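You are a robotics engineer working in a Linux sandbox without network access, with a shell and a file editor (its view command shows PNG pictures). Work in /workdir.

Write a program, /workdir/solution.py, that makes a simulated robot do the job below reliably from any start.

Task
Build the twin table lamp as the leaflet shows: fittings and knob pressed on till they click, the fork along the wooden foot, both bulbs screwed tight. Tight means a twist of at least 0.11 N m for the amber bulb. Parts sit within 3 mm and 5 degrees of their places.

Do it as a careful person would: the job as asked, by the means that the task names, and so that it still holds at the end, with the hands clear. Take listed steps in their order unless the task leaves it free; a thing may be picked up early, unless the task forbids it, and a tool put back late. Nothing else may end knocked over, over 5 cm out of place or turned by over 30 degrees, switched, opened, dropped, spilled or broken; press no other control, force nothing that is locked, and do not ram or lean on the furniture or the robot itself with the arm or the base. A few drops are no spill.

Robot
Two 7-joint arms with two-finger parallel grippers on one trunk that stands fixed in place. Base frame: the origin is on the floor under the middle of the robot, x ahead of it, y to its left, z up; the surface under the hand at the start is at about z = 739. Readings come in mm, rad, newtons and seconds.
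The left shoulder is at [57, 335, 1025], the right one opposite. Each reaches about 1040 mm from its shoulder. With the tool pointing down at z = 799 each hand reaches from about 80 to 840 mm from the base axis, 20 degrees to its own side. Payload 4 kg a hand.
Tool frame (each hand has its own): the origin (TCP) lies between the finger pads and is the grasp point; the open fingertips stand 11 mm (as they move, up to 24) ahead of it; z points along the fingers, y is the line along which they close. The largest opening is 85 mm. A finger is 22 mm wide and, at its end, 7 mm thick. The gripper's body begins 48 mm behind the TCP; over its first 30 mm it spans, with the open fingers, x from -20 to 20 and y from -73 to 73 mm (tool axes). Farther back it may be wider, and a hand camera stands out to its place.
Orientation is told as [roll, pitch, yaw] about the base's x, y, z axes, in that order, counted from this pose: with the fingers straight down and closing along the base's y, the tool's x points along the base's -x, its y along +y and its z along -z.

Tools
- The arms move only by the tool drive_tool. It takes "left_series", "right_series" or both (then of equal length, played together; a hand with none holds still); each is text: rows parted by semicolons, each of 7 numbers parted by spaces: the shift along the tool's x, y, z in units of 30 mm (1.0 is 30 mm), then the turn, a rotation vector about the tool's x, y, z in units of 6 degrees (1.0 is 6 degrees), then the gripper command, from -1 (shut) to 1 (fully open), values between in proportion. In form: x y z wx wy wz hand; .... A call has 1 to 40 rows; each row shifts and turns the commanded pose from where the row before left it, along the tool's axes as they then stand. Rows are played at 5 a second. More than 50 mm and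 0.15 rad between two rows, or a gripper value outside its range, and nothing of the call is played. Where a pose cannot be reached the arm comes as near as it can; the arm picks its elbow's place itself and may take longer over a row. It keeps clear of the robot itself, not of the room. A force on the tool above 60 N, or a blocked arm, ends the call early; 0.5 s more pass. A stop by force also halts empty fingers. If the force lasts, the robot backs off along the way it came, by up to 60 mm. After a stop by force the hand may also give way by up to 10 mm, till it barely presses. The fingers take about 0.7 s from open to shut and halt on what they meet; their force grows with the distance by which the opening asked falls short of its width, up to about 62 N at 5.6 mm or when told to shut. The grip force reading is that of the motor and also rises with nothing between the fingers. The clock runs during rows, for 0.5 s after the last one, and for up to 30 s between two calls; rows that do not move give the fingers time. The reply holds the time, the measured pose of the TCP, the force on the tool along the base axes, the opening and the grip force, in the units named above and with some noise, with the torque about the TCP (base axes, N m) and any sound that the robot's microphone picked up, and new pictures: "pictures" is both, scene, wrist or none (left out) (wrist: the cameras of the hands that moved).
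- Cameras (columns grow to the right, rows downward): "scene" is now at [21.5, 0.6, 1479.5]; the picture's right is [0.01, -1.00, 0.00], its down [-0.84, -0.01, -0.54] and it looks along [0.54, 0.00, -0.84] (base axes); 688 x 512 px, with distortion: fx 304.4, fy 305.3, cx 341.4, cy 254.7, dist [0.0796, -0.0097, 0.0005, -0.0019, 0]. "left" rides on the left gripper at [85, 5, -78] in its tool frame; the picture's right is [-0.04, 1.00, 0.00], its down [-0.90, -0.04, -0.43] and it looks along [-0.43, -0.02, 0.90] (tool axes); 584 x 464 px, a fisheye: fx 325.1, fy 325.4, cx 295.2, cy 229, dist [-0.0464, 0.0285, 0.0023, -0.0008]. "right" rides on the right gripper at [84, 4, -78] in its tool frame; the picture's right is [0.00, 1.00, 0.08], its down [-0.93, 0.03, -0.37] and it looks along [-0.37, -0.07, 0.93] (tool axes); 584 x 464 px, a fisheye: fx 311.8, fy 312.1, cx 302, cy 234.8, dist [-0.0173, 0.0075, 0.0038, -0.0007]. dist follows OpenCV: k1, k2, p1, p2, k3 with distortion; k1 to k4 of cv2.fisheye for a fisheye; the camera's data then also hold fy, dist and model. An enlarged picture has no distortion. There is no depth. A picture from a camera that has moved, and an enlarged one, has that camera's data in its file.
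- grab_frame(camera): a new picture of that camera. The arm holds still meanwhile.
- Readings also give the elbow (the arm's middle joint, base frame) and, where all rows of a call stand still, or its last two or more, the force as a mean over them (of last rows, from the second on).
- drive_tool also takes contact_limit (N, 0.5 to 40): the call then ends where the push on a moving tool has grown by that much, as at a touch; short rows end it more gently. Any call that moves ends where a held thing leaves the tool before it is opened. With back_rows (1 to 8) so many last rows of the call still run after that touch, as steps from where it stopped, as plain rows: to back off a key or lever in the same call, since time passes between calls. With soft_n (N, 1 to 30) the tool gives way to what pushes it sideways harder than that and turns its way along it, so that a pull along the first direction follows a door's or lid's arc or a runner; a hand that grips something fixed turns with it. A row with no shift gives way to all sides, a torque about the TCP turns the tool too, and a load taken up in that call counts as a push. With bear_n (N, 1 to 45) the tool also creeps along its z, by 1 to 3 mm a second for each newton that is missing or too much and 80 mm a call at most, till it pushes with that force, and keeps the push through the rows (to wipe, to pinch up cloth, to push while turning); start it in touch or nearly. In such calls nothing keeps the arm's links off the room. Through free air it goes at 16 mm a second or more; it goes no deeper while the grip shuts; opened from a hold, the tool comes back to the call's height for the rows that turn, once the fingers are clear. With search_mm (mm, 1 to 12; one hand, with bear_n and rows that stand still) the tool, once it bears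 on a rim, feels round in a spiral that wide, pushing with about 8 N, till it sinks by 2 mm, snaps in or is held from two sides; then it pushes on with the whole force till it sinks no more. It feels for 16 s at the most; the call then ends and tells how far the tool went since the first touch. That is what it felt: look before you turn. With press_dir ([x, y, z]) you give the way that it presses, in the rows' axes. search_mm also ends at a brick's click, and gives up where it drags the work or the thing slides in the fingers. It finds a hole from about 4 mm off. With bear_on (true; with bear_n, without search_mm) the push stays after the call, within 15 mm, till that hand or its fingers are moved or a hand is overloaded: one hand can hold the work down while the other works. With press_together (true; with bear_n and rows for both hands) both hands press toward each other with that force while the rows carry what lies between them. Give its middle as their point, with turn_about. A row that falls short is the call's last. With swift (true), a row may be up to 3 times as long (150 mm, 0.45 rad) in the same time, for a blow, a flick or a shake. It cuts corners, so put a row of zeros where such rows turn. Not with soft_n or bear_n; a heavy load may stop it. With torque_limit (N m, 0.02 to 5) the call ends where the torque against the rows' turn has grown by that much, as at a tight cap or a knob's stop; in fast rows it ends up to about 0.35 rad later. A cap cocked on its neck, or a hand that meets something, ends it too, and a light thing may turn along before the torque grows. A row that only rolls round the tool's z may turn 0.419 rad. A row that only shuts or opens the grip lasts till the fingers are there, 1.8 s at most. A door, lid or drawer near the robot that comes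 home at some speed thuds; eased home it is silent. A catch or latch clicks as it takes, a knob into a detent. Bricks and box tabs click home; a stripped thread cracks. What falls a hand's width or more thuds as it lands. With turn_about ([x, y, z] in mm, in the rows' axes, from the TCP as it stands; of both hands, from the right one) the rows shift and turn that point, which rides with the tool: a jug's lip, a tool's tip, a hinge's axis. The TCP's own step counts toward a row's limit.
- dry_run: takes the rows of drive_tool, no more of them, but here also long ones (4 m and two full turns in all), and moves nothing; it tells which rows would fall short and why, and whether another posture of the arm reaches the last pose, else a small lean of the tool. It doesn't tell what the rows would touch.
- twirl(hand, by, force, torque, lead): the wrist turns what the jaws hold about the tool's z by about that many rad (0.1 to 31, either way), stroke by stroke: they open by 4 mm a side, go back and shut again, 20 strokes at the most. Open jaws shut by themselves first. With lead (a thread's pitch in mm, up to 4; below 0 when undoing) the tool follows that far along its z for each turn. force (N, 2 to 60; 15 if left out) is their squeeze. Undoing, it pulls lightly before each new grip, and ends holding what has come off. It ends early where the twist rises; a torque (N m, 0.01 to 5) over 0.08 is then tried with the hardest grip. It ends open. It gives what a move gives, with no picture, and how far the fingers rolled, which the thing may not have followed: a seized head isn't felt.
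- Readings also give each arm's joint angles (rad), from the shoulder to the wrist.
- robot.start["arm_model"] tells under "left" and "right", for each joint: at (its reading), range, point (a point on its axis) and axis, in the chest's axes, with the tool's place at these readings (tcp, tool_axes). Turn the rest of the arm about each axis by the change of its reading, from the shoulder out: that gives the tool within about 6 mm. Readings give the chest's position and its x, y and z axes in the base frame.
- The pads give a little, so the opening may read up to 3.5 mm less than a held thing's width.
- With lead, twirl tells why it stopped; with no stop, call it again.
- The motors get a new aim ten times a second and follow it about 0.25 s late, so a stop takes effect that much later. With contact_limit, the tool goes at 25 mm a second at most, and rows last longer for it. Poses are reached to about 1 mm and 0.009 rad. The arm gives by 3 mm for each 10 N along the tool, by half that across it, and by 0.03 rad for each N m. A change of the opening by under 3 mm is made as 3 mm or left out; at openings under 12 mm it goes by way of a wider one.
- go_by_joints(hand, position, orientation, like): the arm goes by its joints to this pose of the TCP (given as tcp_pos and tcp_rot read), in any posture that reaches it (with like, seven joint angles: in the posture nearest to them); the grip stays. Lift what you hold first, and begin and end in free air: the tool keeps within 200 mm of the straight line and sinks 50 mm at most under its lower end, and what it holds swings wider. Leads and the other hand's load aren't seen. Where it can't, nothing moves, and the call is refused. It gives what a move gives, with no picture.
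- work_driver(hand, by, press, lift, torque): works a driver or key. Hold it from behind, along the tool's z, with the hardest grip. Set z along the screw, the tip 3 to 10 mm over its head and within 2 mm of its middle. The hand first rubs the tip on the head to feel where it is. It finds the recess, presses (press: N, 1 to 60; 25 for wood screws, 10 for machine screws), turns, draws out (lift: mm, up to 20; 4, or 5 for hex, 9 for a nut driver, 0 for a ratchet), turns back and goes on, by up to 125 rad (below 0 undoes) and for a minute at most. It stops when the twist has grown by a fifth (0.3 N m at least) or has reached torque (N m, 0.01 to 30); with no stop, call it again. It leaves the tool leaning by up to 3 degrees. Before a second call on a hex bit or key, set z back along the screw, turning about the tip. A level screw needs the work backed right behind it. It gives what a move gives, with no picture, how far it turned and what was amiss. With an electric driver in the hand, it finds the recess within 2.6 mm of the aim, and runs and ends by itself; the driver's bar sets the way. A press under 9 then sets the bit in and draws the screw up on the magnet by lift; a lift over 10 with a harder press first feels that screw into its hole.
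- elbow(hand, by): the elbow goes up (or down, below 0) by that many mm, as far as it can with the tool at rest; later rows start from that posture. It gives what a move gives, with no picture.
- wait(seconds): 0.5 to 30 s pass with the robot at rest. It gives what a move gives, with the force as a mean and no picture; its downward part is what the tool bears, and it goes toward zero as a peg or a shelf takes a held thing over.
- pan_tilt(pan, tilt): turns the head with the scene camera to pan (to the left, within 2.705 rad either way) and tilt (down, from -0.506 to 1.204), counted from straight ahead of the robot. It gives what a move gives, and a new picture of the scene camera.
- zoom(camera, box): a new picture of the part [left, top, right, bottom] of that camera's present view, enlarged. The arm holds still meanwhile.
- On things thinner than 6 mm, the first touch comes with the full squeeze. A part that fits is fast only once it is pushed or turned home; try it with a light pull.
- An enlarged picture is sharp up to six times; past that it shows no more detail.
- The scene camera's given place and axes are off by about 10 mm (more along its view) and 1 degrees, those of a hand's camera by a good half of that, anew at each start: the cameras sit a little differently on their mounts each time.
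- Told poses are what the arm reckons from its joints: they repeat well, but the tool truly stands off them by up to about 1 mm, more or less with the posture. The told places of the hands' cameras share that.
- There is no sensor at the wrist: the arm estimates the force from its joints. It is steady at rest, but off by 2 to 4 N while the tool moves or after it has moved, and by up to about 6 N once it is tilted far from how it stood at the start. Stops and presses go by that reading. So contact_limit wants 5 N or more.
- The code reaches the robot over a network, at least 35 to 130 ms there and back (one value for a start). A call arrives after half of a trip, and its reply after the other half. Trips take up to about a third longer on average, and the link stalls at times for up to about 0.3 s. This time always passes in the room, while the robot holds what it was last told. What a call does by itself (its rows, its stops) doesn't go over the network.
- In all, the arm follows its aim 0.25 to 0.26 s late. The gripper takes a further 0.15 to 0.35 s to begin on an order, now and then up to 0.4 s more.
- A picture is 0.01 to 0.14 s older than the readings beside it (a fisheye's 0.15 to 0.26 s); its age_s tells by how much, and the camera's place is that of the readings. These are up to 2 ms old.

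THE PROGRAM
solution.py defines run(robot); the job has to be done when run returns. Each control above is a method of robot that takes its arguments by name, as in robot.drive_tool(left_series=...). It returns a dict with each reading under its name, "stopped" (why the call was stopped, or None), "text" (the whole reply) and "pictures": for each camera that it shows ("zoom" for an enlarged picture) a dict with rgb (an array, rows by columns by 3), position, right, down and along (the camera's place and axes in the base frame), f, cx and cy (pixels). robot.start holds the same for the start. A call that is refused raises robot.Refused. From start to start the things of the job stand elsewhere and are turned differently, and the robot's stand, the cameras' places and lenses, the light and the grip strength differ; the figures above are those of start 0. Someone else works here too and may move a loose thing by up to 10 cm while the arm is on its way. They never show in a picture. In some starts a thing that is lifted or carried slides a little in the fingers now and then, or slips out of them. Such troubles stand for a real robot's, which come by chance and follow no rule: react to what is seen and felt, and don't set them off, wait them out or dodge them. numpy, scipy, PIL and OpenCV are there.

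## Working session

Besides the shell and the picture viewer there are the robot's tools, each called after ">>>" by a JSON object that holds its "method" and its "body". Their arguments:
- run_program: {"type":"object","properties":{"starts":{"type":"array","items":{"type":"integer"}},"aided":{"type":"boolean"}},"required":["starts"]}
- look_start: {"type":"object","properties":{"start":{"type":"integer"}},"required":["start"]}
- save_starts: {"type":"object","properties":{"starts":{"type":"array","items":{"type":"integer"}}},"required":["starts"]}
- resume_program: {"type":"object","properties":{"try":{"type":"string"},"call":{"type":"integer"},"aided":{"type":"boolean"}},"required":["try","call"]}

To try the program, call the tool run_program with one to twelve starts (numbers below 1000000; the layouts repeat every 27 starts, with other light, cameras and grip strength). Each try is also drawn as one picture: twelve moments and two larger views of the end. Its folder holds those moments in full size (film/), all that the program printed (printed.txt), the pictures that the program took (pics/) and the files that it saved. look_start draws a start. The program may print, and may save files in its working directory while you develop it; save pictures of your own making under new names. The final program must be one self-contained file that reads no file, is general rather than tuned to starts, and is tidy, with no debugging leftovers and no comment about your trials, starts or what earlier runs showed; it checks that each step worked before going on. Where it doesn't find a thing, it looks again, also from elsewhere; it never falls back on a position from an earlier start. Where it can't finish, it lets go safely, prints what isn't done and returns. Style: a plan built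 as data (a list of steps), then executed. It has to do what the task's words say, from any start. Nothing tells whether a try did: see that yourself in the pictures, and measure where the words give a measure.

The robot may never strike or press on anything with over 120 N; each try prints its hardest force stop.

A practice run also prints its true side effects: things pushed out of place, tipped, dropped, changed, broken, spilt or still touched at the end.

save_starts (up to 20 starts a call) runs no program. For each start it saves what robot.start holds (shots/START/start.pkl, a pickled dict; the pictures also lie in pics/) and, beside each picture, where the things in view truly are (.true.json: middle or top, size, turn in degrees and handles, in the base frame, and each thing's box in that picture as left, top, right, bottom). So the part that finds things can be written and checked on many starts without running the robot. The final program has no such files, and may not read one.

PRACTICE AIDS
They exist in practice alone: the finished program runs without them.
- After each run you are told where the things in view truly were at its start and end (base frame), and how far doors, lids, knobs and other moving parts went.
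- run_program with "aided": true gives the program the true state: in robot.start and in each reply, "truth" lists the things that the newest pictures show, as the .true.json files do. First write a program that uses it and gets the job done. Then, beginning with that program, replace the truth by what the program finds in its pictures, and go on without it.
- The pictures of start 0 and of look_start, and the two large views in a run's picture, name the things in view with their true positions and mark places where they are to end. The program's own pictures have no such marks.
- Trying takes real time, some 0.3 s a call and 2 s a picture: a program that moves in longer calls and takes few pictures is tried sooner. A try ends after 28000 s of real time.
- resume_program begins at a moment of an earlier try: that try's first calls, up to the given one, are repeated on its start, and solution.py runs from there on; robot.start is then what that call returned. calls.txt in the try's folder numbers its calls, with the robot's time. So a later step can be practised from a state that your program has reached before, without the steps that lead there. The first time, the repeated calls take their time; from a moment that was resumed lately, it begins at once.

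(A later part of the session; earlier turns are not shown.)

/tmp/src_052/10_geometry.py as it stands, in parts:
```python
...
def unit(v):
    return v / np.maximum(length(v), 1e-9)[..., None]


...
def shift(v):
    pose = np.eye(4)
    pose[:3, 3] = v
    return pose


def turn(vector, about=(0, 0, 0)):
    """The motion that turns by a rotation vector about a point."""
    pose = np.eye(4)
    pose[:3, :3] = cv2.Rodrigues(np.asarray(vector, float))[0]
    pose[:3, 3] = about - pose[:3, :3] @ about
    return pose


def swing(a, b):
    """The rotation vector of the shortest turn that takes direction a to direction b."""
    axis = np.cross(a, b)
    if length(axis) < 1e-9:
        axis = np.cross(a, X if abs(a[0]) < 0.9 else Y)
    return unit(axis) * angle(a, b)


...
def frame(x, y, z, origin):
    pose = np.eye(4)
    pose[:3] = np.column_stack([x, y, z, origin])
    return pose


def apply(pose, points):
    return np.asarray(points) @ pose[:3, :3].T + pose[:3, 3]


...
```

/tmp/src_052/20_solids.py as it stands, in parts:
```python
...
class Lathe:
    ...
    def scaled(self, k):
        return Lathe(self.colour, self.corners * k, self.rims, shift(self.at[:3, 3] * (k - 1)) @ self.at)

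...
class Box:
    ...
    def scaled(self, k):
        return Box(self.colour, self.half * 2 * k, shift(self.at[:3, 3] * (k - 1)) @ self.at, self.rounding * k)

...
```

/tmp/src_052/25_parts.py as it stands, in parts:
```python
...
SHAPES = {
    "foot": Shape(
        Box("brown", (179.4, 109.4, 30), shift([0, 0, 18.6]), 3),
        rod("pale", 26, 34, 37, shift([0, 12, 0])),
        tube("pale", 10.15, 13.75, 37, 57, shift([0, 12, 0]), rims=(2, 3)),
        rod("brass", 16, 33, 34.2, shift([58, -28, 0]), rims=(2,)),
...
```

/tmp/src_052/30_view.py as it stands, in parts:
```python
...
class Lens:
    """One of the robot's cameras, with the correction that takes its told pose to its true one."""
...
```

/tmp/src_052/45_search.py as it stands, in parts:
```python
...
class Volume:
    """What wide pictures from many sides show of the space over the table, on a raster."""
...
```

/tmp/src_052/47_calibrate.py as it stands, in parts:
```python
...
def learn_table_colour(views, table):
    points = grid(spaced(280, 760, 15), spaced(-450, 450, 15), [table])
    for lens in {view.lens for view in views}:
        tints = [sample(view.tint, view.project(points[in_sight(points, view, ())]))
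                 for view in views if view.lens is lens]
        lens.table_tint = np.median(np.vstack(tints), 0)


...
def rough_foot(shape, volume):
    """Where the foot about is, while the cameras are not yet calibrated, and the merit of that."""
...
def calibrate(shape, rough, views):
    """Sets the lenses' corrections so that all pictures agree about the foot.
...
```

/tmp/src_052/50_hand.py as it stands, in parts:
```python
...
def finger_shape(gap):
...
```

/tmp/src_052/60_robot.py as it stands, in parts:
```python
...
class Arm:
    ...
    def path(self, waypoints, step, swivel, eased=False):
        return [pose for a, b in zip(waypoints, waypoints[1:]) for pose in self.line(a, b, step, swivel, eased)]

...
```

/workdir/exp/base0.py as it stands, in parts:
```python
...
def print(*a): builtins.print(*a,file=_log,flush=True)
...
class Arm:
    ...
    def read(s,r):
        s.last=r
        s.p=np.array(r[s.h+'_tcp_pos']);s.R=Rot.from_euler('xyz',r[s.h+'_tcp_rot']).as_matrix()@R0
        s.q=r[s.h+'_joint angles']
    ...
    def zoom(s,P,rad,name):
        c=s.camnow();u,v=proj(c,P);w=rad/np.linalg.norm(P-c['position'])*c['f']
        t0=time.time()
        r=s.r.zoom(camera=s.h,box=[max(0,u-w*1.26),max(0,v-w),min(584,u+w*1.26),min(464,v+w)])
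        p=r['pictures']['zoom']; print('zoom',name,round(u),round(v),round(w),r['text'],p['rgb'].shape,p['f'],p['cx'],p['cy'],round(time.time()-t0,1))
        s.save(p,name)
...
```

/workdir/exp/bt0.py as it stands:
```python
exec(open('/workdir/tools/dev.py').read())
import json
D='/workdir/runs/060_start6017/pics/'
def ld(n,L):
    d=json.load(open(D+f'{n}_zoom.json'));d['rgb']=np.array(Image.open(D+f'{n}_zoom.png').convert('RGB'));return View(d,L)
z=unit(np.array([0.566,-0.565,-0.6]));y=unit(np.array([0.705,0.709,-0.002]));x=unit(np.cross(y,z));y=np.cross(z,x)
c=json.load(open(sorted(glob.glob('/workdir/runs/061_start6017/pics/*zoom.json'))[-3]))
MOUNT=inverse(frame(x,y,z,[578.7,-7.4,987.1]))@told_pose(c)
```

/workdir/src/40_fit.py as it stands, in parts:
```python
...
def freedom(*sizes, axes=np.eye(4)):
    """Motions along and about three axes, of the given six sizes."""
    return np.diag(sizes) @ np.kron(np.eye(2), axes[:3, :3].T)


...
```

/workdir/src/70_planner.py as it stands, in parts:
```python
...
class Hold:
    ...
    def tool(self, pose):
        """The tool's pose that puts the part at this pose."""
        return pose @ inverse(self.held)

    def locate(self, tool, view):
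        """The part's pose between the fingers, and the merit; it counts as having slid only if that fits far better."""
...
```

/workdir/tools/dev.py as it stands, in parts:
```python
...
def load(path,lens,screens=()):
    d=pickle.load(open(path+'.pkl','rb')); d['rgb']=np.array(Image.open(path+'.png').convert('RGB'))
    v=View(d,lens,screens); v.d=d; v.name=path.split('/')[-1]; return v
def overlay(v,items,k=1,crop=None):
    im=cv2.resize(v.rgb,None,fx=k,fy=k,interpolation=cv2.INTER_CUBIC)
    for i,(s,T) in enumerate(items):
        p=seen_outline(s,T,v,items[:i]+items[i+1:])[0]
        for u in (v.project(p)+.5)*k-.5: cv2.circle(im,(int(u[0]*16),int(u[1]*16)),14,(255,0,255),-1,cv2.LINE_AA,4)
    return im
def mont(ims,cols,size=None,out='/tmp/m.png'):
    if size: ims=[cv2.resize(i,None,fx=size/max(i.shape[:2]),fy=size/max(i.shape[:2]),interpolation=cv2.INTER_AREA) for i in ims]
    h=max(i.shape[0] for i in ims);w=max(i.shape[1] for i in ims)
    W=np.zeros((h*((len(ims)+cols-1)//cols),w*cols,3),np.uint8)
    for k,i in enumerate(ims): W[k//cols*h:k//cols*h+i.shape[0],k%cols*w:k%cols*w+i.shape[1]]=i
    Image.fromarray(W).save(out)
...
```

```bash
cd /workdir && cat > exp/bt2.py <<'EOF'
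exec(open('/workdir/exp/bt0.py').read())
ns=[f[-12:-9] for f in sorted(glob.glob(D+'0[0-7]*zoom.png'))][:-1]
LL,LR=Lens(),Lens()
if not os.path.exists('/tmp/c6017.pkl'):
    V=[]
    for n in ns:
        v=ld(n,None);v.lens=LL if v.f<250 else LR;v.screens=[(finger_shape(85),v.told@inverse(MOUNT))];V.append(v)
    shape=SHAPES['foot'].scaled(.97);learn_table_colour(V,739)
    rough,m=rough_foot(shape,Volume(V,739));f=calibrate(shape,rough,V)
    pickle.dump((LR.fix,LR.table_tint,.97*f[1]),open('/tmp/c6017.pkl','wb'))
LR.fix,LR.table_tint,s=pickle.load(open('/tmp/c6017.pkl','rb'));print(LR.fix,s)
S=SHAPES['bulb'].scaled(s);ims=[]
held=inverse(frame(x,y,z,[578.7,-7.4,987.1]))@shift(np.array([587.5,-15.5,968])-S.middle)
for n in ('508','515','518','536','663','671','688'):
    v=ld(n,LR);tool=v.told@inverse(MOUNT);v.screens=[(finger_shape(33),tool)];g=tool@held;y=tool[:3,1]
    plane=[unit(np.cross(apply(g,S.middle)-v.eye,y)),0.4*y];out=[]
    for t in np.arange(-.24,.17,.08):
        q=turn(y*t,apply(g,Z*38))@g
        p,m=locate(S,[q],[v],freedom(1.5,1,1.5,.01,.04,0,axes=tool),span=4,plane=plane)
        out.append(f'{np.degrees(swing(g[:3,2],p[:3,2])@y):.1f}:{m:.2f}')
        if n=='518' and round(t*100) in(-16,0): ims.append(overlay(v,[(S,p)]))
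    print(n,*out)
mont(ims,3,550)
EOF
OMP_NUM_THREADS=1 python exp/bt2.py
```

```text
[[ 1.   -0.    0.    1.29]
 [ 0.    1.   -0.01  4.25]
 [-0.    0.01  1.   -5.65]
 [ 0.    0.    0.    1.  ]] 0.9444466154318152
508 -13.7:0.66 -9.1:0.62 -4.0:0.64 0.4:0.75 5.0:0.59 9.3:0.51
515 -13.8:0.63 -9.1:0.56 -3.8:0.76 0.2:0.62 4.8:0.50 9.2:0.43
518 -13.8:0.63 -9.1:0.57 -3.9:0.76 0.2:0.58 4.8:0.50 9.3:0.43
536 -13.7:0.64 -8.5:0.74 -4.9:0.70 -0.1:0.54 4.4:0.51 9.1:0.45
663 -13.7:0.62 -9.0:0.59 -3.9:0.52 0.4:0.67 5.1:0.53 9.3:0.45
671 -13.6:0.57 -9.1:0.57 -4.1:0.52 0.6:0.62 4.6:0.53 9.4:0.46
688 -13.6:0.60 -9.1:0.58 -4.4:0.56 1.0:0.62 4.9:0.58 9.4:0.51
```

View /tmp/m.png

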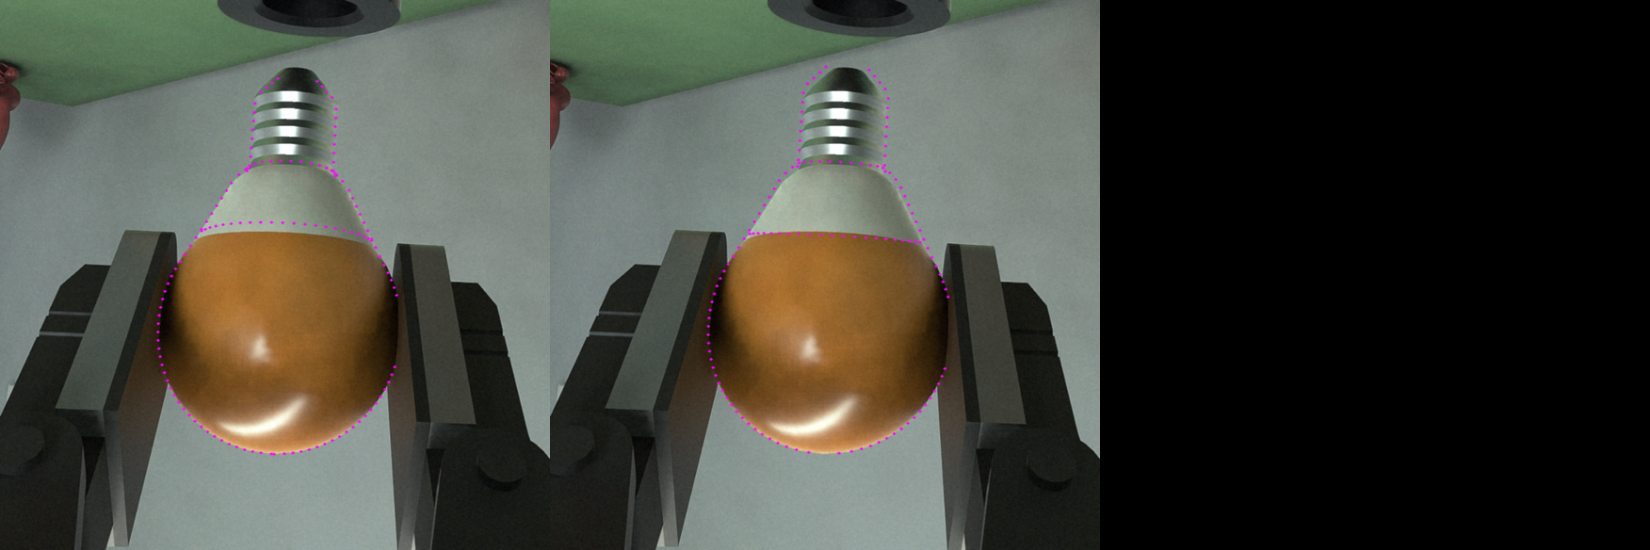

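```bash
cd /workdir && cmp solution.py /tmp/solution_clean_058.py && echo clean
```

```text
clean
```

>>> {"method": "run_program", "body": {"starts": [6018,6019,6020,6021,6022], "aided": false}}

```text
start 6018: the program ran to its end; ended at 1227 s after 531 calls; force stops 0; side effects: none; picture: runs/062_start6018/film.png
truly, at the start (base frame, mm): wooden lamp foot middle [632.0, -27.0, 762.0], turned 81.0 degrees; drilled pipe shade middle [672.0, 122.0, 768.0], turned -89.0 degrees; drilled pipe shade middle [858.0, 156.0, 768.0], turned 115.0 degrees; black dimmer knob middle [474.0, -129.0, 744.0], turned -16.0 degrees; white stem pipe middle [525.0, 19.0, 772.0], turned -85.0 degrees; grey pipe fork middle [761.0, -22.0, 785.0], turned -99.0 degrees; red end cap middle [376.0, -66.0, 745.0], turned 93.0 degrees; black lamp holder middle [739.0, -205.0, 757.0], turned -124.0 degrees; amber bulb middle [456.0, 14.0, 749.0], turned 157.0 degrees; black lamp holder middle [731.0, -368.0, 757.0], turned -175.0 degrees; amber bulb middle [471.0, -226.0, 749.0], turned -44.0 degrees; blue gland nut middle [621.0, 204.0, 758.0], turned -52.0 degrees; cream lamp holder middle [512.0, 341.0, 754.0], turned -126.0 degrees; silver reflector cone middle [598.0, 302.0, 752.0], turned 63.0 degrees; white cable gland middle [659.0, 233.0, 755.0], turned -52.0 degrees; drilled parts block middle [659.0, 233.0, 746.0], turned -52.0 degrees
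truly, at the end (base frame, mm): wooden lamp foot middle [632.0, -27.0, 762.0], turned 81.0 degrees; drilled pipe shade middle [630.0, 31.0, 923.0], turned -74.0 degrees; drilled pipe shade middle [613.0, -82.0, 923.0], turned 100.0 degrees; black dimmer knob middle [666.0, 22.0, 776.0], turned -1.0 degrees; white stem pipe middle [621.0, -25.0, 807.0], turned -85.0 degrees; grey pipe fork middle [621.0, -25.0, 857.0], turned -99.0 degrees; red end cap middle [621.0, -25.0, 881.0], turned 93.0 degrees; black lamp holder middle [630.0, 31.0, 898.0], turned -109.0 degrees; amber bulb middle [630.0, 31.0, 932.0], turned -44.0 degrees; black lamp holder middle [612.0, -82.0, 898.0], turned 151.0 degrees; amber bulb middle [612.0, -82.0, 932.0], turned -6.0 degrees; cream lamp holder middle [512.0, 341.0, 754.0], turned -126.0 degrees; black lamp body middle [758.0, 635.0, 791.0], turned -69.0 degrees; silver reflector cone middle [598.0, 302.0, 752.0], turned 63.0 degrees; four-hole block middle [601.0, -299.0, 745.0], turned 109.0 degrees; slim shade jar middle [772.0, 329.0, 784.0], turned -149.0 degrees
second holder: the holder is not where it was
The lamp is built.

start 6019: the program ran to its end; ended at 1214 s after 552 calls; force stops 0; side effects: none; picture: runs/062_start6019/film.png
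truly, at the start (base frame, mm): wooden lamp foot middle [569.0, -14.0, 773.0], turned -95.0 degrees; drilled pipe shade middle [437.0, 221.0, 779.0], turned -93.0 degrees; drilled pipe shade middle [652.0, 248.0, 779.0], turned 58.0 degrees; black dimmer knob middle [453.0, -248.0, 754.0], turned 59.0 degrees; white stem pipe middle [535.0, 146.0, 784.0], turned -113.0 degrees; grey pipe fork middle [686.0, -15.0, 798.0], turned -13.0 degrees; red end cap middle [538.0, 206.0, 755.0], turned 50.0 degrees; black lamp holder middle [656.0, -286.0, 768.0], turned -157.0 degrees; amber bulb middle [673.0, 149.0, 759.0], turned 69.0 degrees; black lamp holder middle [382.0, -80.0, 768.0], turned 53.0 degrees; amber bulb middle [461.0, 117.0, 759.0], turned 42.0 degrees; blue gland nut middle [497.0, 322.0, 769.0], turned -89.0 degrees; white cable gland middle [549.0, 323.0, 765.0], turned -89.0 degrees; opal bulb middle [604.0, 324.0, 777.0], turned -89.0 degrees; cream lamp holder middle [466.0, 393.0, 764.0], turned -123.0 degrees; drilled parts block middle [549.0, 323.0, 756.0], turned -89.0 degrees
truly, at the end (base frame, mm): wooden lamp foot middle [569.0, -14.0, 773.0], turned -95.0 degrees; drilled pipe shade middle [577.0, -76.0, 947.0], turned -125.0 degrees; drilled pipe shade middle [586.0, 47.0, 947.0], turned -31.0 degrees; black dimmer knob middle [537.0, -69.0, 788.0], turned 105.0 degrees; white stem pipe middle [581.0, -15.0, 821.0], turned -113.0 degrees; grey pipe fork middle [581.0, -15.0, 875.0], turned -94.0 degrees; red end cap middle [581.0, -16.0, 901.0], turned 6.0 degrees; black lamp holder middle [577.0, -77.0, 919.0], turned -127.0 degrees; amber bulb middle [586.0, 46.0, 956.0], turned 68.0 degrees; black lamp holder middle [586.0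, 46.0, 919.0], turned 68.0 degrees; amber bulb middle [577.0, -77.0, 956.0], turned 115.0 degrees; cream lamp holder middle [466.0, 393.0, 764.0], turned -123.0 degrees; slim shade jar middle [705.0, 472.0, 791.0], turned -80.0 degrees; black lamp body middle [667.0, 707.0, 805.0], turned -70.0 degrees; silver reflector cone middle [621.0, 404.0, 762.0], turned 66.0 degrees; blue gland nut middle [497.0, 322.0, 769.0], turned -89.0 degrees
first shade: the shade is not where it was
The lamp is built.

start 6020: the program ran to its end; ended at 1348 s after 569 calls; force stops 0; side effects: none; picture: runs/062_start6020/film.png
truly, at the start (base frame, mm): wooden lamp foot middle [596.0, -122.0, 767.0], turned -99.0 degrees; drilled pipe shade middle [422.0, -7.0, 773.0], turned -70.0 degrees; drilled pipe shade middle [711.0, 100.0, 773.0], turned 110.0 degrees; black dimmer knob middle [692.0, -421.0, 748.0], turned 78.0 degrees; white stem pipe middle [506.0, 60.0, 777.0], turned -95.0 degrees; grey pipe fork middle [724.0, -36.0, 790.0], turned -98.0 degrees; red end cap middle [616.0, 127.0, 749.0], turned 88.0 degrees; black lamp holder middle [481.0, -313.0, 762.0], turned 73.0 degrees; amber bulb middle [726.0, -177.0, 753.0], turned -21.0 degrees; black lamp holder middle [460.0, -162.0, 762.0], turned -121.0 degrees; amber bulb middle [694.0, -319.0, 753.0], turned 121.0 degrees; blue gland nut middle [614.0, 202.0, 763.0], turned -88.0 degrees; four-hole block middle [613.0, -301.0, 749.0], turned -96.0 degrees; white cable gland middle [662.0, 204.0, 759.0], turned -88.0 degrees; cream lamp holder middle [565.0, 320.0, 759.0], turned -98.0 degrees; drilled parts block middle [662.0, 204.0, 751.0], turned -88.0 degrees
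truly, at the end (base frame, mm): wooden lamp foot middle [598.0, -124.0, 767.0], turned -101.0 degrees; drilled pipe shade middle [598.0, -183.0, 931.0], turned -100.0 degrees; drilled pipe shade middle [621.0, -69.0, 931.0], turned 95.0 degrees; black dimmer knob middle [562.0, -172.0, 781.0], turned 84.0 degrees; white stem pipe middle [609.0, -126.0, 812.0], turned -127.0 degrees; grey pipe fork middle [609.0, -126.0, 863.0], turned -102.0 degrees; red end cap middle [609.0, -126.0, 888.0], turned 85.0 degrees; black lamp holder middle [598.0, -183.0, 905.0], turned 86.0 degrees; amber bulb middle [598.0, -182.0, 940.0], turned 178.0 degrees; black lamp holder middle [621.0, -69.0, 905.0], turned -122.0 degrees; amber bulb middle [621.0, -69.0, 940.0], turned 178.0 degrees; cream lamp holder middle [565.0, 320.0, 759.0], turned -98.0 degrees; four-hole block middle [613.0, -301.0, 749.0], turned -96.0 degrees; black lamp body middle [823.0, 564.0, 797.0], turned -97.0 degrees; silver reflector cone middle [665.0, 285.0, 756.0], turned 89.0 degrees; slim shade jar middle [789.0, 337.0, 787.0], turned -74.0 degrees
knob: the knob is not where it was
The lamp is built.

start 6021: the program ran to its end; ended at 1181 s after 531 calls; force stops 0; side effects: none; picture: runs/062_start6021/film.png
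truly, at the start (base frame, mm): wooden lamp foot middle [354.0, 72.0, 766.0], turned 49.0 degrees; drilled pipe shade middle [580.0, 73.0, 772.0], turned -175.0 degrees; drilled pipe shade middle [591.0, 199.0, 772.0], turned 179.0 degrees; black dimmer knob middle [698.0, -43.0, 748.0], turned 87.0 degrees; white stem pipe middle [512.0, 232.0, 777.0], turned -114.0 degrees; grey pipe fork middle [742.0, 101.0, 790.0], turned -73.0 degrees; red end cap middle [654.0, 145.0, 749.0], turned -53.0 degrees; black lamp holder middle [741.0, -167.0, 762.0], turned -96.0 degrees; amber bulb middle [608.0, -257.0, 753.0], turned -73.0 degrees; black lamp holder middle [497.0, -149.0, 762.0], turned 48.0 degrees; amber bulb middle [716.0, -95.0, 753.0], turned 179.0 degrees; four-hole block middle [592.0, -121.0, 749.0], turned -58.0 degrees; blue gland nut middle [574.0, 361.0, 763.0], turned -141.0 degrees; opal bulb middle [637.0, 282.0, 770.0], turned -141.0 degrees; white cable gland middle [605.0, 323.0, 759.0], turned -141.0 degrees; drilled parts block middle [605.0, 323.0, 750.0], turned -141.0 degrees
truly, at the end (base frame, mm): wooden lamp foot middle [355.0, 73.0, 766.0], turned 49.0 degrees; drilled pipe shade middle [308.0, 36.0, 930.0], turned 170.0 degrees; drilled pipe shade middle [385.0, 123.0, 930.0], turned 163.0 degrees; black dimmer knob middle [411.0, 96.0, 781.0], turned 147.0 degrees; white stem pipe middle [346.0, 80.0, 812.0], turned -144.0 degrees; grey pipe fork middle [346.0, 80.0, 862.0], turned -131.0 degrees; red end cap middle [346.0, 80.0, 887.0], turned -24.0 degrees; black lamp holder middle [385.0, 124.0, 904.0], turned -50.0 degrees; amber bulb middle [385.0, 124.0, 939.0], turned -63.0 degrees; black lamp holder middle [308.0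, 36.0, 904.0], turned -33.0 degrees; amber bulb middle [308.0, 36.0, 939.0], turned -70.0 degrees; cream lamp holder middle [576.0, 474.0, 758.0], turned -47.0 degrees; slim shade jar middle [706.0, 531.0, 789.0], turned -74.0 degrees; blue gland nut middle [574.0, 361.0, 763.0], turned -141.0 degrees; silver reflector cone middle [641.0, 432.0, 756.0], turned 40.0 degrees; white cable gland middle [605.0, 323.0, 759.0], turned -141.0 degrees
fork: the fork cannot get to its seat as it is held
The lamp is built.

start 6022: the program ran to its end; ended at 1114 s after 478 calls; force stops 0; side effects: none; picture: runs/062_start6022/film.png
truly, at the start (base frame, mm): wooden lamp foot middle [523.0, -19.0, 770.0], turned 10.0 degrees; drilled pipe shade middle [609.0, 164.0, 776.0], turned -119.0 degrees; drilled pipe shade middle [767.0, 223.0, 776.0], turned -137.0 degrees; black dimmer knob middle [616.0, 241.0, 751.0], turned 19.0 degrees; white stem pipe middle [627.0, 109.0, 781.0], turned -62.0 degrees; grey pipe fork middle [703.0, 24.0, 788.0], turned -67.0 degrees; red end cap middle [802.0, 51.0, 752.0], turned 50.0 degrees; black lamp holder middle [503.0, -253.0, 765.0], turned 154.0 degrees; amber bulb middle [710.0, -352.0, 756.0], turned -74.0 degrees; black lamp holder middle [499.0, -131.0, 765.0], turned 50.0 degrees; amber bulb middle [750.0, -224.0, 756.0], turned -120.0 degrees; four-hole block middle [622.0, -216.0, 752.0], turned -96.0 degrees; blue gland nut middle [611.0, 303.0, 766.0], turned -96.0 degrees; peg block middle [718.0, 40.0, 761.0], turned -115.0 degrees; white cable gland middle [660.0, 298.0, 762.0], turned -96.0 degrees; drilled parts block middle [660.0, 298.0, 754.0], turned -96.0 degrees
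truly, at the end (base frame, mm): wooden lamp foot middle [523.0, -19.0, 770.0], turned 10.0 degrees; drilled pipe shade middle [579.0, 2.0, 938.0], turned -134.0 degrees; drilled pipe shade middle [462.0, -17.0, 938.0], turned 163.0 degrees; black dimmer knob middle [582.0, -36.0, 785.0], turned 78.0 degrees; white stem pipe middle [521.0, -8.0, 817.0], turned -31.0 degrees; grey pipe fork middle [521.0, -8.0, 869.0], turned -171.0 degrees; red end cap middle [521.0, -8.0, 894.0], turned 35.0 degrees; black lamp holder middle [462.0, -18.0, 911.0], turned -176.0 degrees; amber bulb middle [579.0, 2.0, 947.0], turned 60.0 degrees; black lamp holder middle [580.0, 2.0, 911.0], turned 65.0 degrees; amber bulb middle [462.0, -18.0, 947.0], turned -109.0 degrees; cream lamp holder middle [680.0, 377.0, 761.0], turned -48.0 degrees; blue gland nut middle [611.0, 303.0, 766.0], turned -96.0 degrees; slim shade jar middle [789.0, 440.0, 785.0], turned -62.0 degrees; white cable gland middle [660.0, 298.0, 762.0], turned -96.0 degrees; drilled parts block middle [660.0, 298.0, 754.0], turned -96.0 degrees
The lamp is built.
```

>>> {"method": "run_program", "body": {"starts": [6023,6024,6025,6026,6027], "aided": false}}

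```text
start 6023: the program ran to its end; ended at 1212 s after 526 calls; force stops 0; side effects: none; picture: runs/063_start6023/film.png
truly, at the start (base frame, mm): wooden lamp foot middle [598.0, 7.0, 761.0], turned -87.0 degrees; drilled pipe shade middle [753.0, 242.0, 767.0], turned -80.0 degrees; drilled pipe shade middle [565.0, 219.0, 767.0], turned 50.0 degrees; black dimmer knob middle [520.0, -299.0, 743.0], turned 56.0 degrees; white stem pipe middle [479.0, 117.0, 772.0], turned -108.0 degrees; grey pipe fork middle [777.0, 58.0, 785.0], turned -149.0 degrees; red end cap middle [625.0, 208.0, 744.0], turned 3.0 degrees; black lamp holder middle [472.0, -27.0, 757.0], turned -61.0 degrees; amber bulb middle [779.0, -237.0, 748.0], turned 170.0 degrees; black lamp holder middle [528.0, -166.0, 757.0], turned 7.0 degrees; amber bulb middle [680.0, 67.0, 748.0], turned 118.0 degrees; blue gland nut middle [523.0, 339.0, 758.0], turned -118.0 degrees; opal bulb middle [612.0, 291.0, 765.0], turned -118.0 degrees; white cable gland middle [566.0, 316.0, 754.0], turned -118.0 degrees; drilled parts block middle [566.0, 316.0, 745.0], turned -118.0 degrees; cream lamp holder middle [561.0, 413.0, 753.0], turned -95.0 degrees
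truly, at the end (base frame, mm): wooden lamp foot middle [538.0, -12.0, 761.0], turned -87.0 degrees; drilled pipe shade middle [547.0, 47.0, 926.0], turned -65.0 degrees; drilled pipe shade middle [552.0, -70.0, 926.0], turned -10.0 degrees; black dimmer knob middle [514.0, -68.0, 775.0], turned 85.0 degrees; white stem pipe middle [549.0, -12.0, 807.0], turned -109.0 degrees; grey pipe fork middle [549.0, -12.0, 858.0], turned -88.0 degrees; red end cap middle [549.0, -12.0, 882.0], turned 93.0 degrees; black lamp holder middle [547.0, 47.0, 899.0], turned -46.0 degrees; amber bulb middle [551.0, -70.0, 934.0], turned -110.0 degrees; black lamp holder middle [551.0, -70.0, 899.0], turned 21.0 degrees; amber bulb middle [547.0, 46.0, 934.0], turned 100.0 degrees; cream lamp holder middle [561.0, 413.0, 753.0], turned -95.0 degrees; black lamp body middle [664.0, 716.0, 791.0], turned -53.0 degrees; blue gland nut middle [523.0, 339.0, 758.0], turned -118.0 degrees; slim shade jar middle [724.0, 454.0, 781.0], turned -147.0 degrees; silver reflector cone middle [658.0, 409.0, 751.0], turned 87.0 degrees
The lamp is built.

start 6024: the program ran to its end; ended at 1213 s after 480 calls; force stops 0; side effects: none; picture: runs/063_start6024/film.png
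truly, at the start (base frame, mm): wooden lamp foot middle [585.0, 85.0, 765.0], turned -80.0 degrees; drilled pipe shade middle [653.0, 304.0, 771.0], turned -18.0 degrees; drilled pipe shade middle [724.0, 315.0, 771.0], turned -71.0 degrees; black dimmer knob middle [676.0, 147.0, 747.0], turned -117.0 degrees; white stem pipe middle [572.0, 244.0, 776.0], turned -86.0 degrees; grey pipe fork middle [757.0, 121.0, 789.0], turned -72.0 degrees; red end cap middle [715.0, -185.0, 748.0], turned 36.0 degrees; black lamp holder middle [364.0, -122.0, 761.0], turned -87.0 degrees; amber bulb middle [740.0, -84.0, 752.0], turned -152.0 degrees; black lamp holder middle [438.0, -18.0, 761.0], turned -50.0 degrees; amber bulb middle [516.0, -185.0, 752.0], turned -56.0 degrees; four-hole block middle [604.0, -85.0, 748.0], turned -81.0 degrees; opal bulb middle [595.0, 400.0, 769.0], turned -104.0 degrees; white cable gland middle [544.0, 412.0, 758.0], turned -104.0 degrees; blue gland nut middle [496.0, 424.0, 762.0], turned -104.0 degrees; drilled parts block middle [544.0, 412.0, 750.0], turned -104.0 degrees
truly, at the end (base frame, mm): wooden lamp foot middle [585.0, 85.0, 765.0], turned -80.0 degrees; drilled pipe shade middle [606.0, 29.0, 932.0], turned -49.0 degrees; drilled pipe shade middle [587.0, 145.0, 932.0], turned -26.0 degrees; black dimmer knob middle [568.0, 26.0, 780.0], turned -132.0 degrees; white stem pipe middle [596.0, 87.0, 812.0], turned -102.0 degrees; grey pipe fork middle [596.0, 87.0, 863.0], turned -80.0 degrees; red end cap middle [596.0, 87.0, 888.0], turned 50.0 degrees; black lamp holder middle [586.0, 145.0, 905.0], turned -43.0 degrees; amber bulb middle [586.0, 145.0, 941.0], turned -172.0 degrees; black lamp holder middle [606.0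, 29.0, 905.0], turned -35.0 degrees; amber bulb middle [606.0, 29.0, 941.0], turned 74.0 degrees; cream lamp holder middle [513.0, 509.0, 757.0], turned -97.0 degrees; blue gland nut middle [496.0, 424.0, 762.0], turned -104.0 degrees; silver reflector cone middle [584.0, 499.0, 753.0], turned 133.0 degrees; white cable gland middle [544.0, 412.0, 758.0], turned -104.0 degrees; opal bulb middle [595.0, 400.0, 769.0], turned -104.0 degrees
The lamp is built.

start 6025: the program ran to its end; ended at 1222 s after 523 calls; force stops 0; side effects: none; picture: runs/063_start6025/film.png
truly, at the start (base frame, mm): wooden lamp foot middle [489.0, -75.0, 771.0], turned -179.0 degrees; drilled pipe shade middle [488.0, 148.0, 777.0], turned 102.0 degrees; drilled pipe shade middle [724.0, 201.0, 777.0], turned 35.0 degrees; black dimmer knob middle [699.0, -366.0, 751.0], turned 22.0 degrees; white stem pipe middle [569.0, 69.0, 782.0], turned -71.0 degrees; grey pipe fork middle [740.0, -33.0, 796.0], turned -101.0 degrees; red end cap middle [646.0, -144.0, 752.0], turned -77.0 degrees; black lamp holder middle [426.0, -325.0, 766.0], turned -156.0 degrees; amber bulb middle [656.0, 1.0, 757.0], turned 148.0 degrees; black lamp holder middle [606.0, -339.0, 767.0], turned -119.0 degrees; amber bulb middle [744.0, -162.0, 757.0], turned 89.0 degrees; opal bulb middle [632.0, 237.0, 775.0], turned -106.0 degrees; blue gland nut middle [529.0, 265.0, 767.0], turned -106.0 degrees; white cable gland middle [579.0, 252.0, 763.0], turned -106.0 degrees; drilled parts block middle [579.0, 252.0, 754.0], turned -106.0 degrees; cream lamp holder middle [483.0, 329.0, 762.0], turned -84.0 degrees
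truly, at the end (base frame, mm): wooden lamp foot middle [489.0, -75.0, 771.0], turned -179.0 degrees; drilled pipe shade middle [427.0, -88.0, 945.0], turned 87.0 degrees; drilled pipe shade middle [550.0, -86.0, 945.0], turned -26.0 degrees; black dimmer knob middle [431.0, -48.0, 786.0], turned 67.0 degrees; white stem pipe middle [489.0, -87.0, 819.0], turned -86.0 degrees; grey pipe fork middle [489.0, -87.0, 873.0], turned -179.0 degrees; red end cap middle [489.0, -87.0, 900.0], turned -121.0 degrees; black lamp holder middle [427.0, -88.0, 917.0], turned -111.0 degrees; amber bulb middle [550.0, -86.0, 954.0], turned -111.0 degrees; black lamp holder middle [551.0, -86.0, 917.0], turned -132.0 degrees; amber bulb middle [427.0, -88.0, 954.0], turned -81.0 degrees; black lamp body middle [668.0, 642.0, 803.0], turned -29.0 degrees; cream lamp holder middle [483.0, 329.0, 762.0], turned -84.0 degrees; slim shade jar middle [707.0, 414.0, 786.0], turned -63.0 degrees; silver reflector cone middle [638.0, 341.0, 759.0], turned 110.0 degrees; blue gland nut middle [529.0, 265.0, 767.0], turned -106.0 degrees
first holder: the holder is not where it was
The lamp is built.

start 6026: the program ran to its end; ended at 1106 s after 482 calls; force stops 0; side effects: none; picture: runs/063_start6026/film.png
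truly, at the start (base frame, mm): wooden lamp foot middle [531.0, 33.0, 763.0], turned 84.0 degrees; drilled pipe shade middle [505.0, 184.0, 769.0], turned -51.0 degrees; drilled pipe shade middle [675.0, -18.0, 769.0], turned -34.0 degrees; black dimmer knob middle [592.0, 250.0, 745.0], turned 42.0 degrees; white stem pipe middle [643.0, 45.0, 774.0], turned -62.0 degrees; grey pipe fork middle [755.0, 91.0, 787.0], turned 0.0 degrees; red end cap middle [726.0, -118.0, 746.0], turned -155.0 degrees; black lamp holder middle [813.0, -274.0, 759.0], turned -4.0 degrees; amber bulb middle [669.0, 148.0, 750.0], turned 157.0 degrees; black lamp holder middle [540.0, -281.0, 759.0], turned 109.0 degrees; amber bulb middle [495.0, -129.0, 750.0], turned -170.0 degrees; four-hole block middle [653.0, -205.0, 745.0], turned -107.0 degrees; opal bulb middle [675.0, 273.0, 767.0], turned -140.0 degrees; blue gland nut middle [610.0, 350.0, 760.0], turned -140.0 degrees; white cable gland middle [642.0, 312.0, 756.0], turned -140.0 degrees; drilled parts block middle [642.0, 312.0, 747.0], turned -140.0 degrees
truly, at the end (base frame, mm): wooden lamp foot middle [531.0, 33.0, 763.0], turned 84.0 degrees; drilled pipe shade middle [526.0, 93.0, 929.0], turned -141.0 degrees; drilled pipe shade middle [514.0, -23.0, 929.0], turned -34.0 degrees; black dimmer knob middle [563.0, 85.0, 778.0], turned 12.0 degrees; white stem pipe middle [520.0, 34.0, 809.0], turned -60.0 degrees; grey pipe fork middle [520.0, 34.0, 860.0], turned -96.0 degrees; red end cap middle [520.0, 34.0, 885.0], turned -151.0 degrees; black lamp holder middle [514.0, -24.0, 902.0], turned 25.0 degrees; amber bulb middle [514.0, -24.0, 937.0], turned 2.0 degrees; black lamp holder middle [526.0, 93.0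, 902.0], turned 154.0 degrees; amber bulb middle [526.0, 93.0, 938.0], turned -94.0 degrees; cream lamp holder middle [547.0, 416.0, 755.0], turned -49.0 degrees; silver reflector cone middle [664.0, 423.0, 751.0], turned 50.0 degrees; blue gland nut middle [610.0, 350.0, 760.0], turned -140.0 degrees; white cable gland middle [642.0, 312.0, 756.0], turned -140.0 degrees; black lamp body middle [751.0, 711.0, 793.0], turned -122.0 degrees
The lamp is built.

start 6027: the program ran to its end; ended at 1111 s after 481 calls; force stops 0; side effects: none; picture: runs/063_start6027/film.png
truly, at the start (base frame, mm): wooden lamp foot middle [597.0, 17.0, 767.0], turned -91.0 degrees; drilled pipe shade middle [660.0, 168.0, 773.0], turned 96.0 degrees; drilled pipe shade middle [763.0, 199.0, 773.0], turned 47.0 degrees; black dimmer knob middle [734.0, -77.0, 749.0], turned 139.0 degrees; white stem pipe middle [467.0, 147.0, 778.0], turned -131.0 degrees; grey pipe fork middle [745.0, 79.0, 785.0], turned 151.0 degrees; red end cap middle [630.0, 276.0, 750.0], turned -141.0 degrees; black lamp holder middle [456.0, 64.0, 763.0], turned 180.0 degrees; amber bulb middle [410.0, -10.0, 754.0], turned 162.0 degrees; black lamp holder middle [601.0, -280.0, 763.0], turned -39.0 degrees; amber bulb middle [742.0, -240.0, 754.0], turned 6.0 degrees; opal bulb middle [616.0, 340.0, 771.0], turned -60.0 degrees; blue gland nut middle [530.0, 289.0, 764.0], turned -60.0 degrees; white cable gland middle [572.0, 314.0, 760.0], turned -60.0 degrees; drilled parts block middle [572.0, 314.0, 752.0], turned -60.0 degrees; cream lamp holder middle [570.0, 402.0, 759.0], turned -119.0 degrees
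truly, at the end (base frame, mm): wooden lamp foot middle [599.0, 17.0, 767.0], turned -91.0 degrees; drilled pipe shade middle [611.0, 74.0, 931.0], turned 81.0 degrees; drilled pipe shade middle [608.0, -41.0, 931.0], turned 32.0 degrees; black dimmer knob middle [572.0, -37.0, 782.0], turned 156.0 degrees; white stem pipe middle [610.0, 17.0, 813.0], turned -131.0 degrees; grey pipe fork middle [610.0, 17.0, 863.0], turned 89.0 degrees; red end cap middle [610.0, 17.0, 888.0], turned -5.0 degrees; black lamp holder middle [608.0, -41.0, 905.0], turned 164.0 degrees; amber bulb middle [608.0, -41.0, 940.0], turned -122.0 degrees; black lamp holder middle [611.0, 74.0, 905.0], turned -9.0 degrees; amber bulb middle [611.0, 74.0, 940.0], turned -114.0 degrees; cream lamp holder middle [570.0, 402.0, 759.0], turned -119.0 degrees; silver reflector cone middle [637.0, 418.0, 757.0], turned 101.0 degrees; opal bulb middle [616.0, 340.0, 771.0], turned -60.0 degrees; slim shade jar middle [756.0, 499.0, 786.0], turned -140.0 degrees; white cable gland middle [572.0, 314.0, 760.0], turned -60.0 degrees
The lamp is built.
```

View /workdir/runs/063_start6027/film.png

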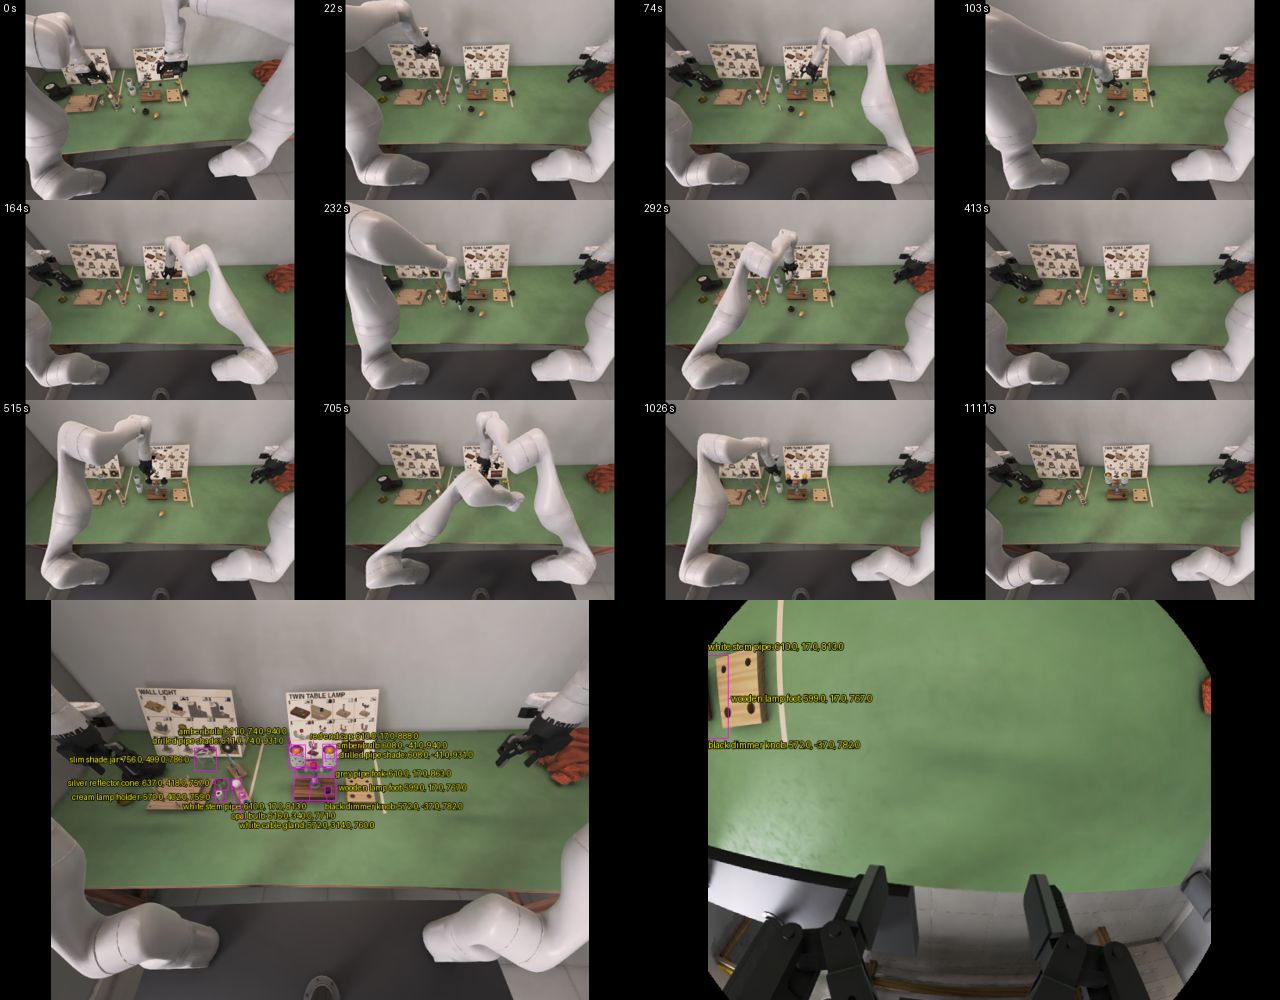

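```bash
cd /workdir && cmp solution.py runs/063_start6027/solution.py && cmp solution.py runs/058_start6001/solution.py && echo "final file = tested file"; grep -v "The lamp is built" runs/0{58,59,60,62,63}_start*/printed.txt
```

```text
final file = tested file
runs/058_start6005/printed.txt:second shade: the shade slipped out of the fingers
runs/058_start6005/printed.txt:second shade: the shade is not where it was
runs/060_start6013/printed.txt:second shade: the shade is not where it was
runs/060_start6016/printed.txt:first holder: the holder is not where it was
runs/060_start6017/printed.txt:knob: the knob is not where it was
runs/060_start6017/printed.txt:second bulb: the bulb does not go into its seat
runs/062_start6018/printed.txt:second holder: the holder is not where it was
runs/062_start6019/printed.txt:first shade: the shade is not where it was
runs/062_start6020/printed.txt:knob: the knob is not where it was
runs/062_start6021/printed.txt:fork: the fork cannot get to its seat as it is held
runs/063_start6025/printed.txt:first holder: the holder is not where it was
```

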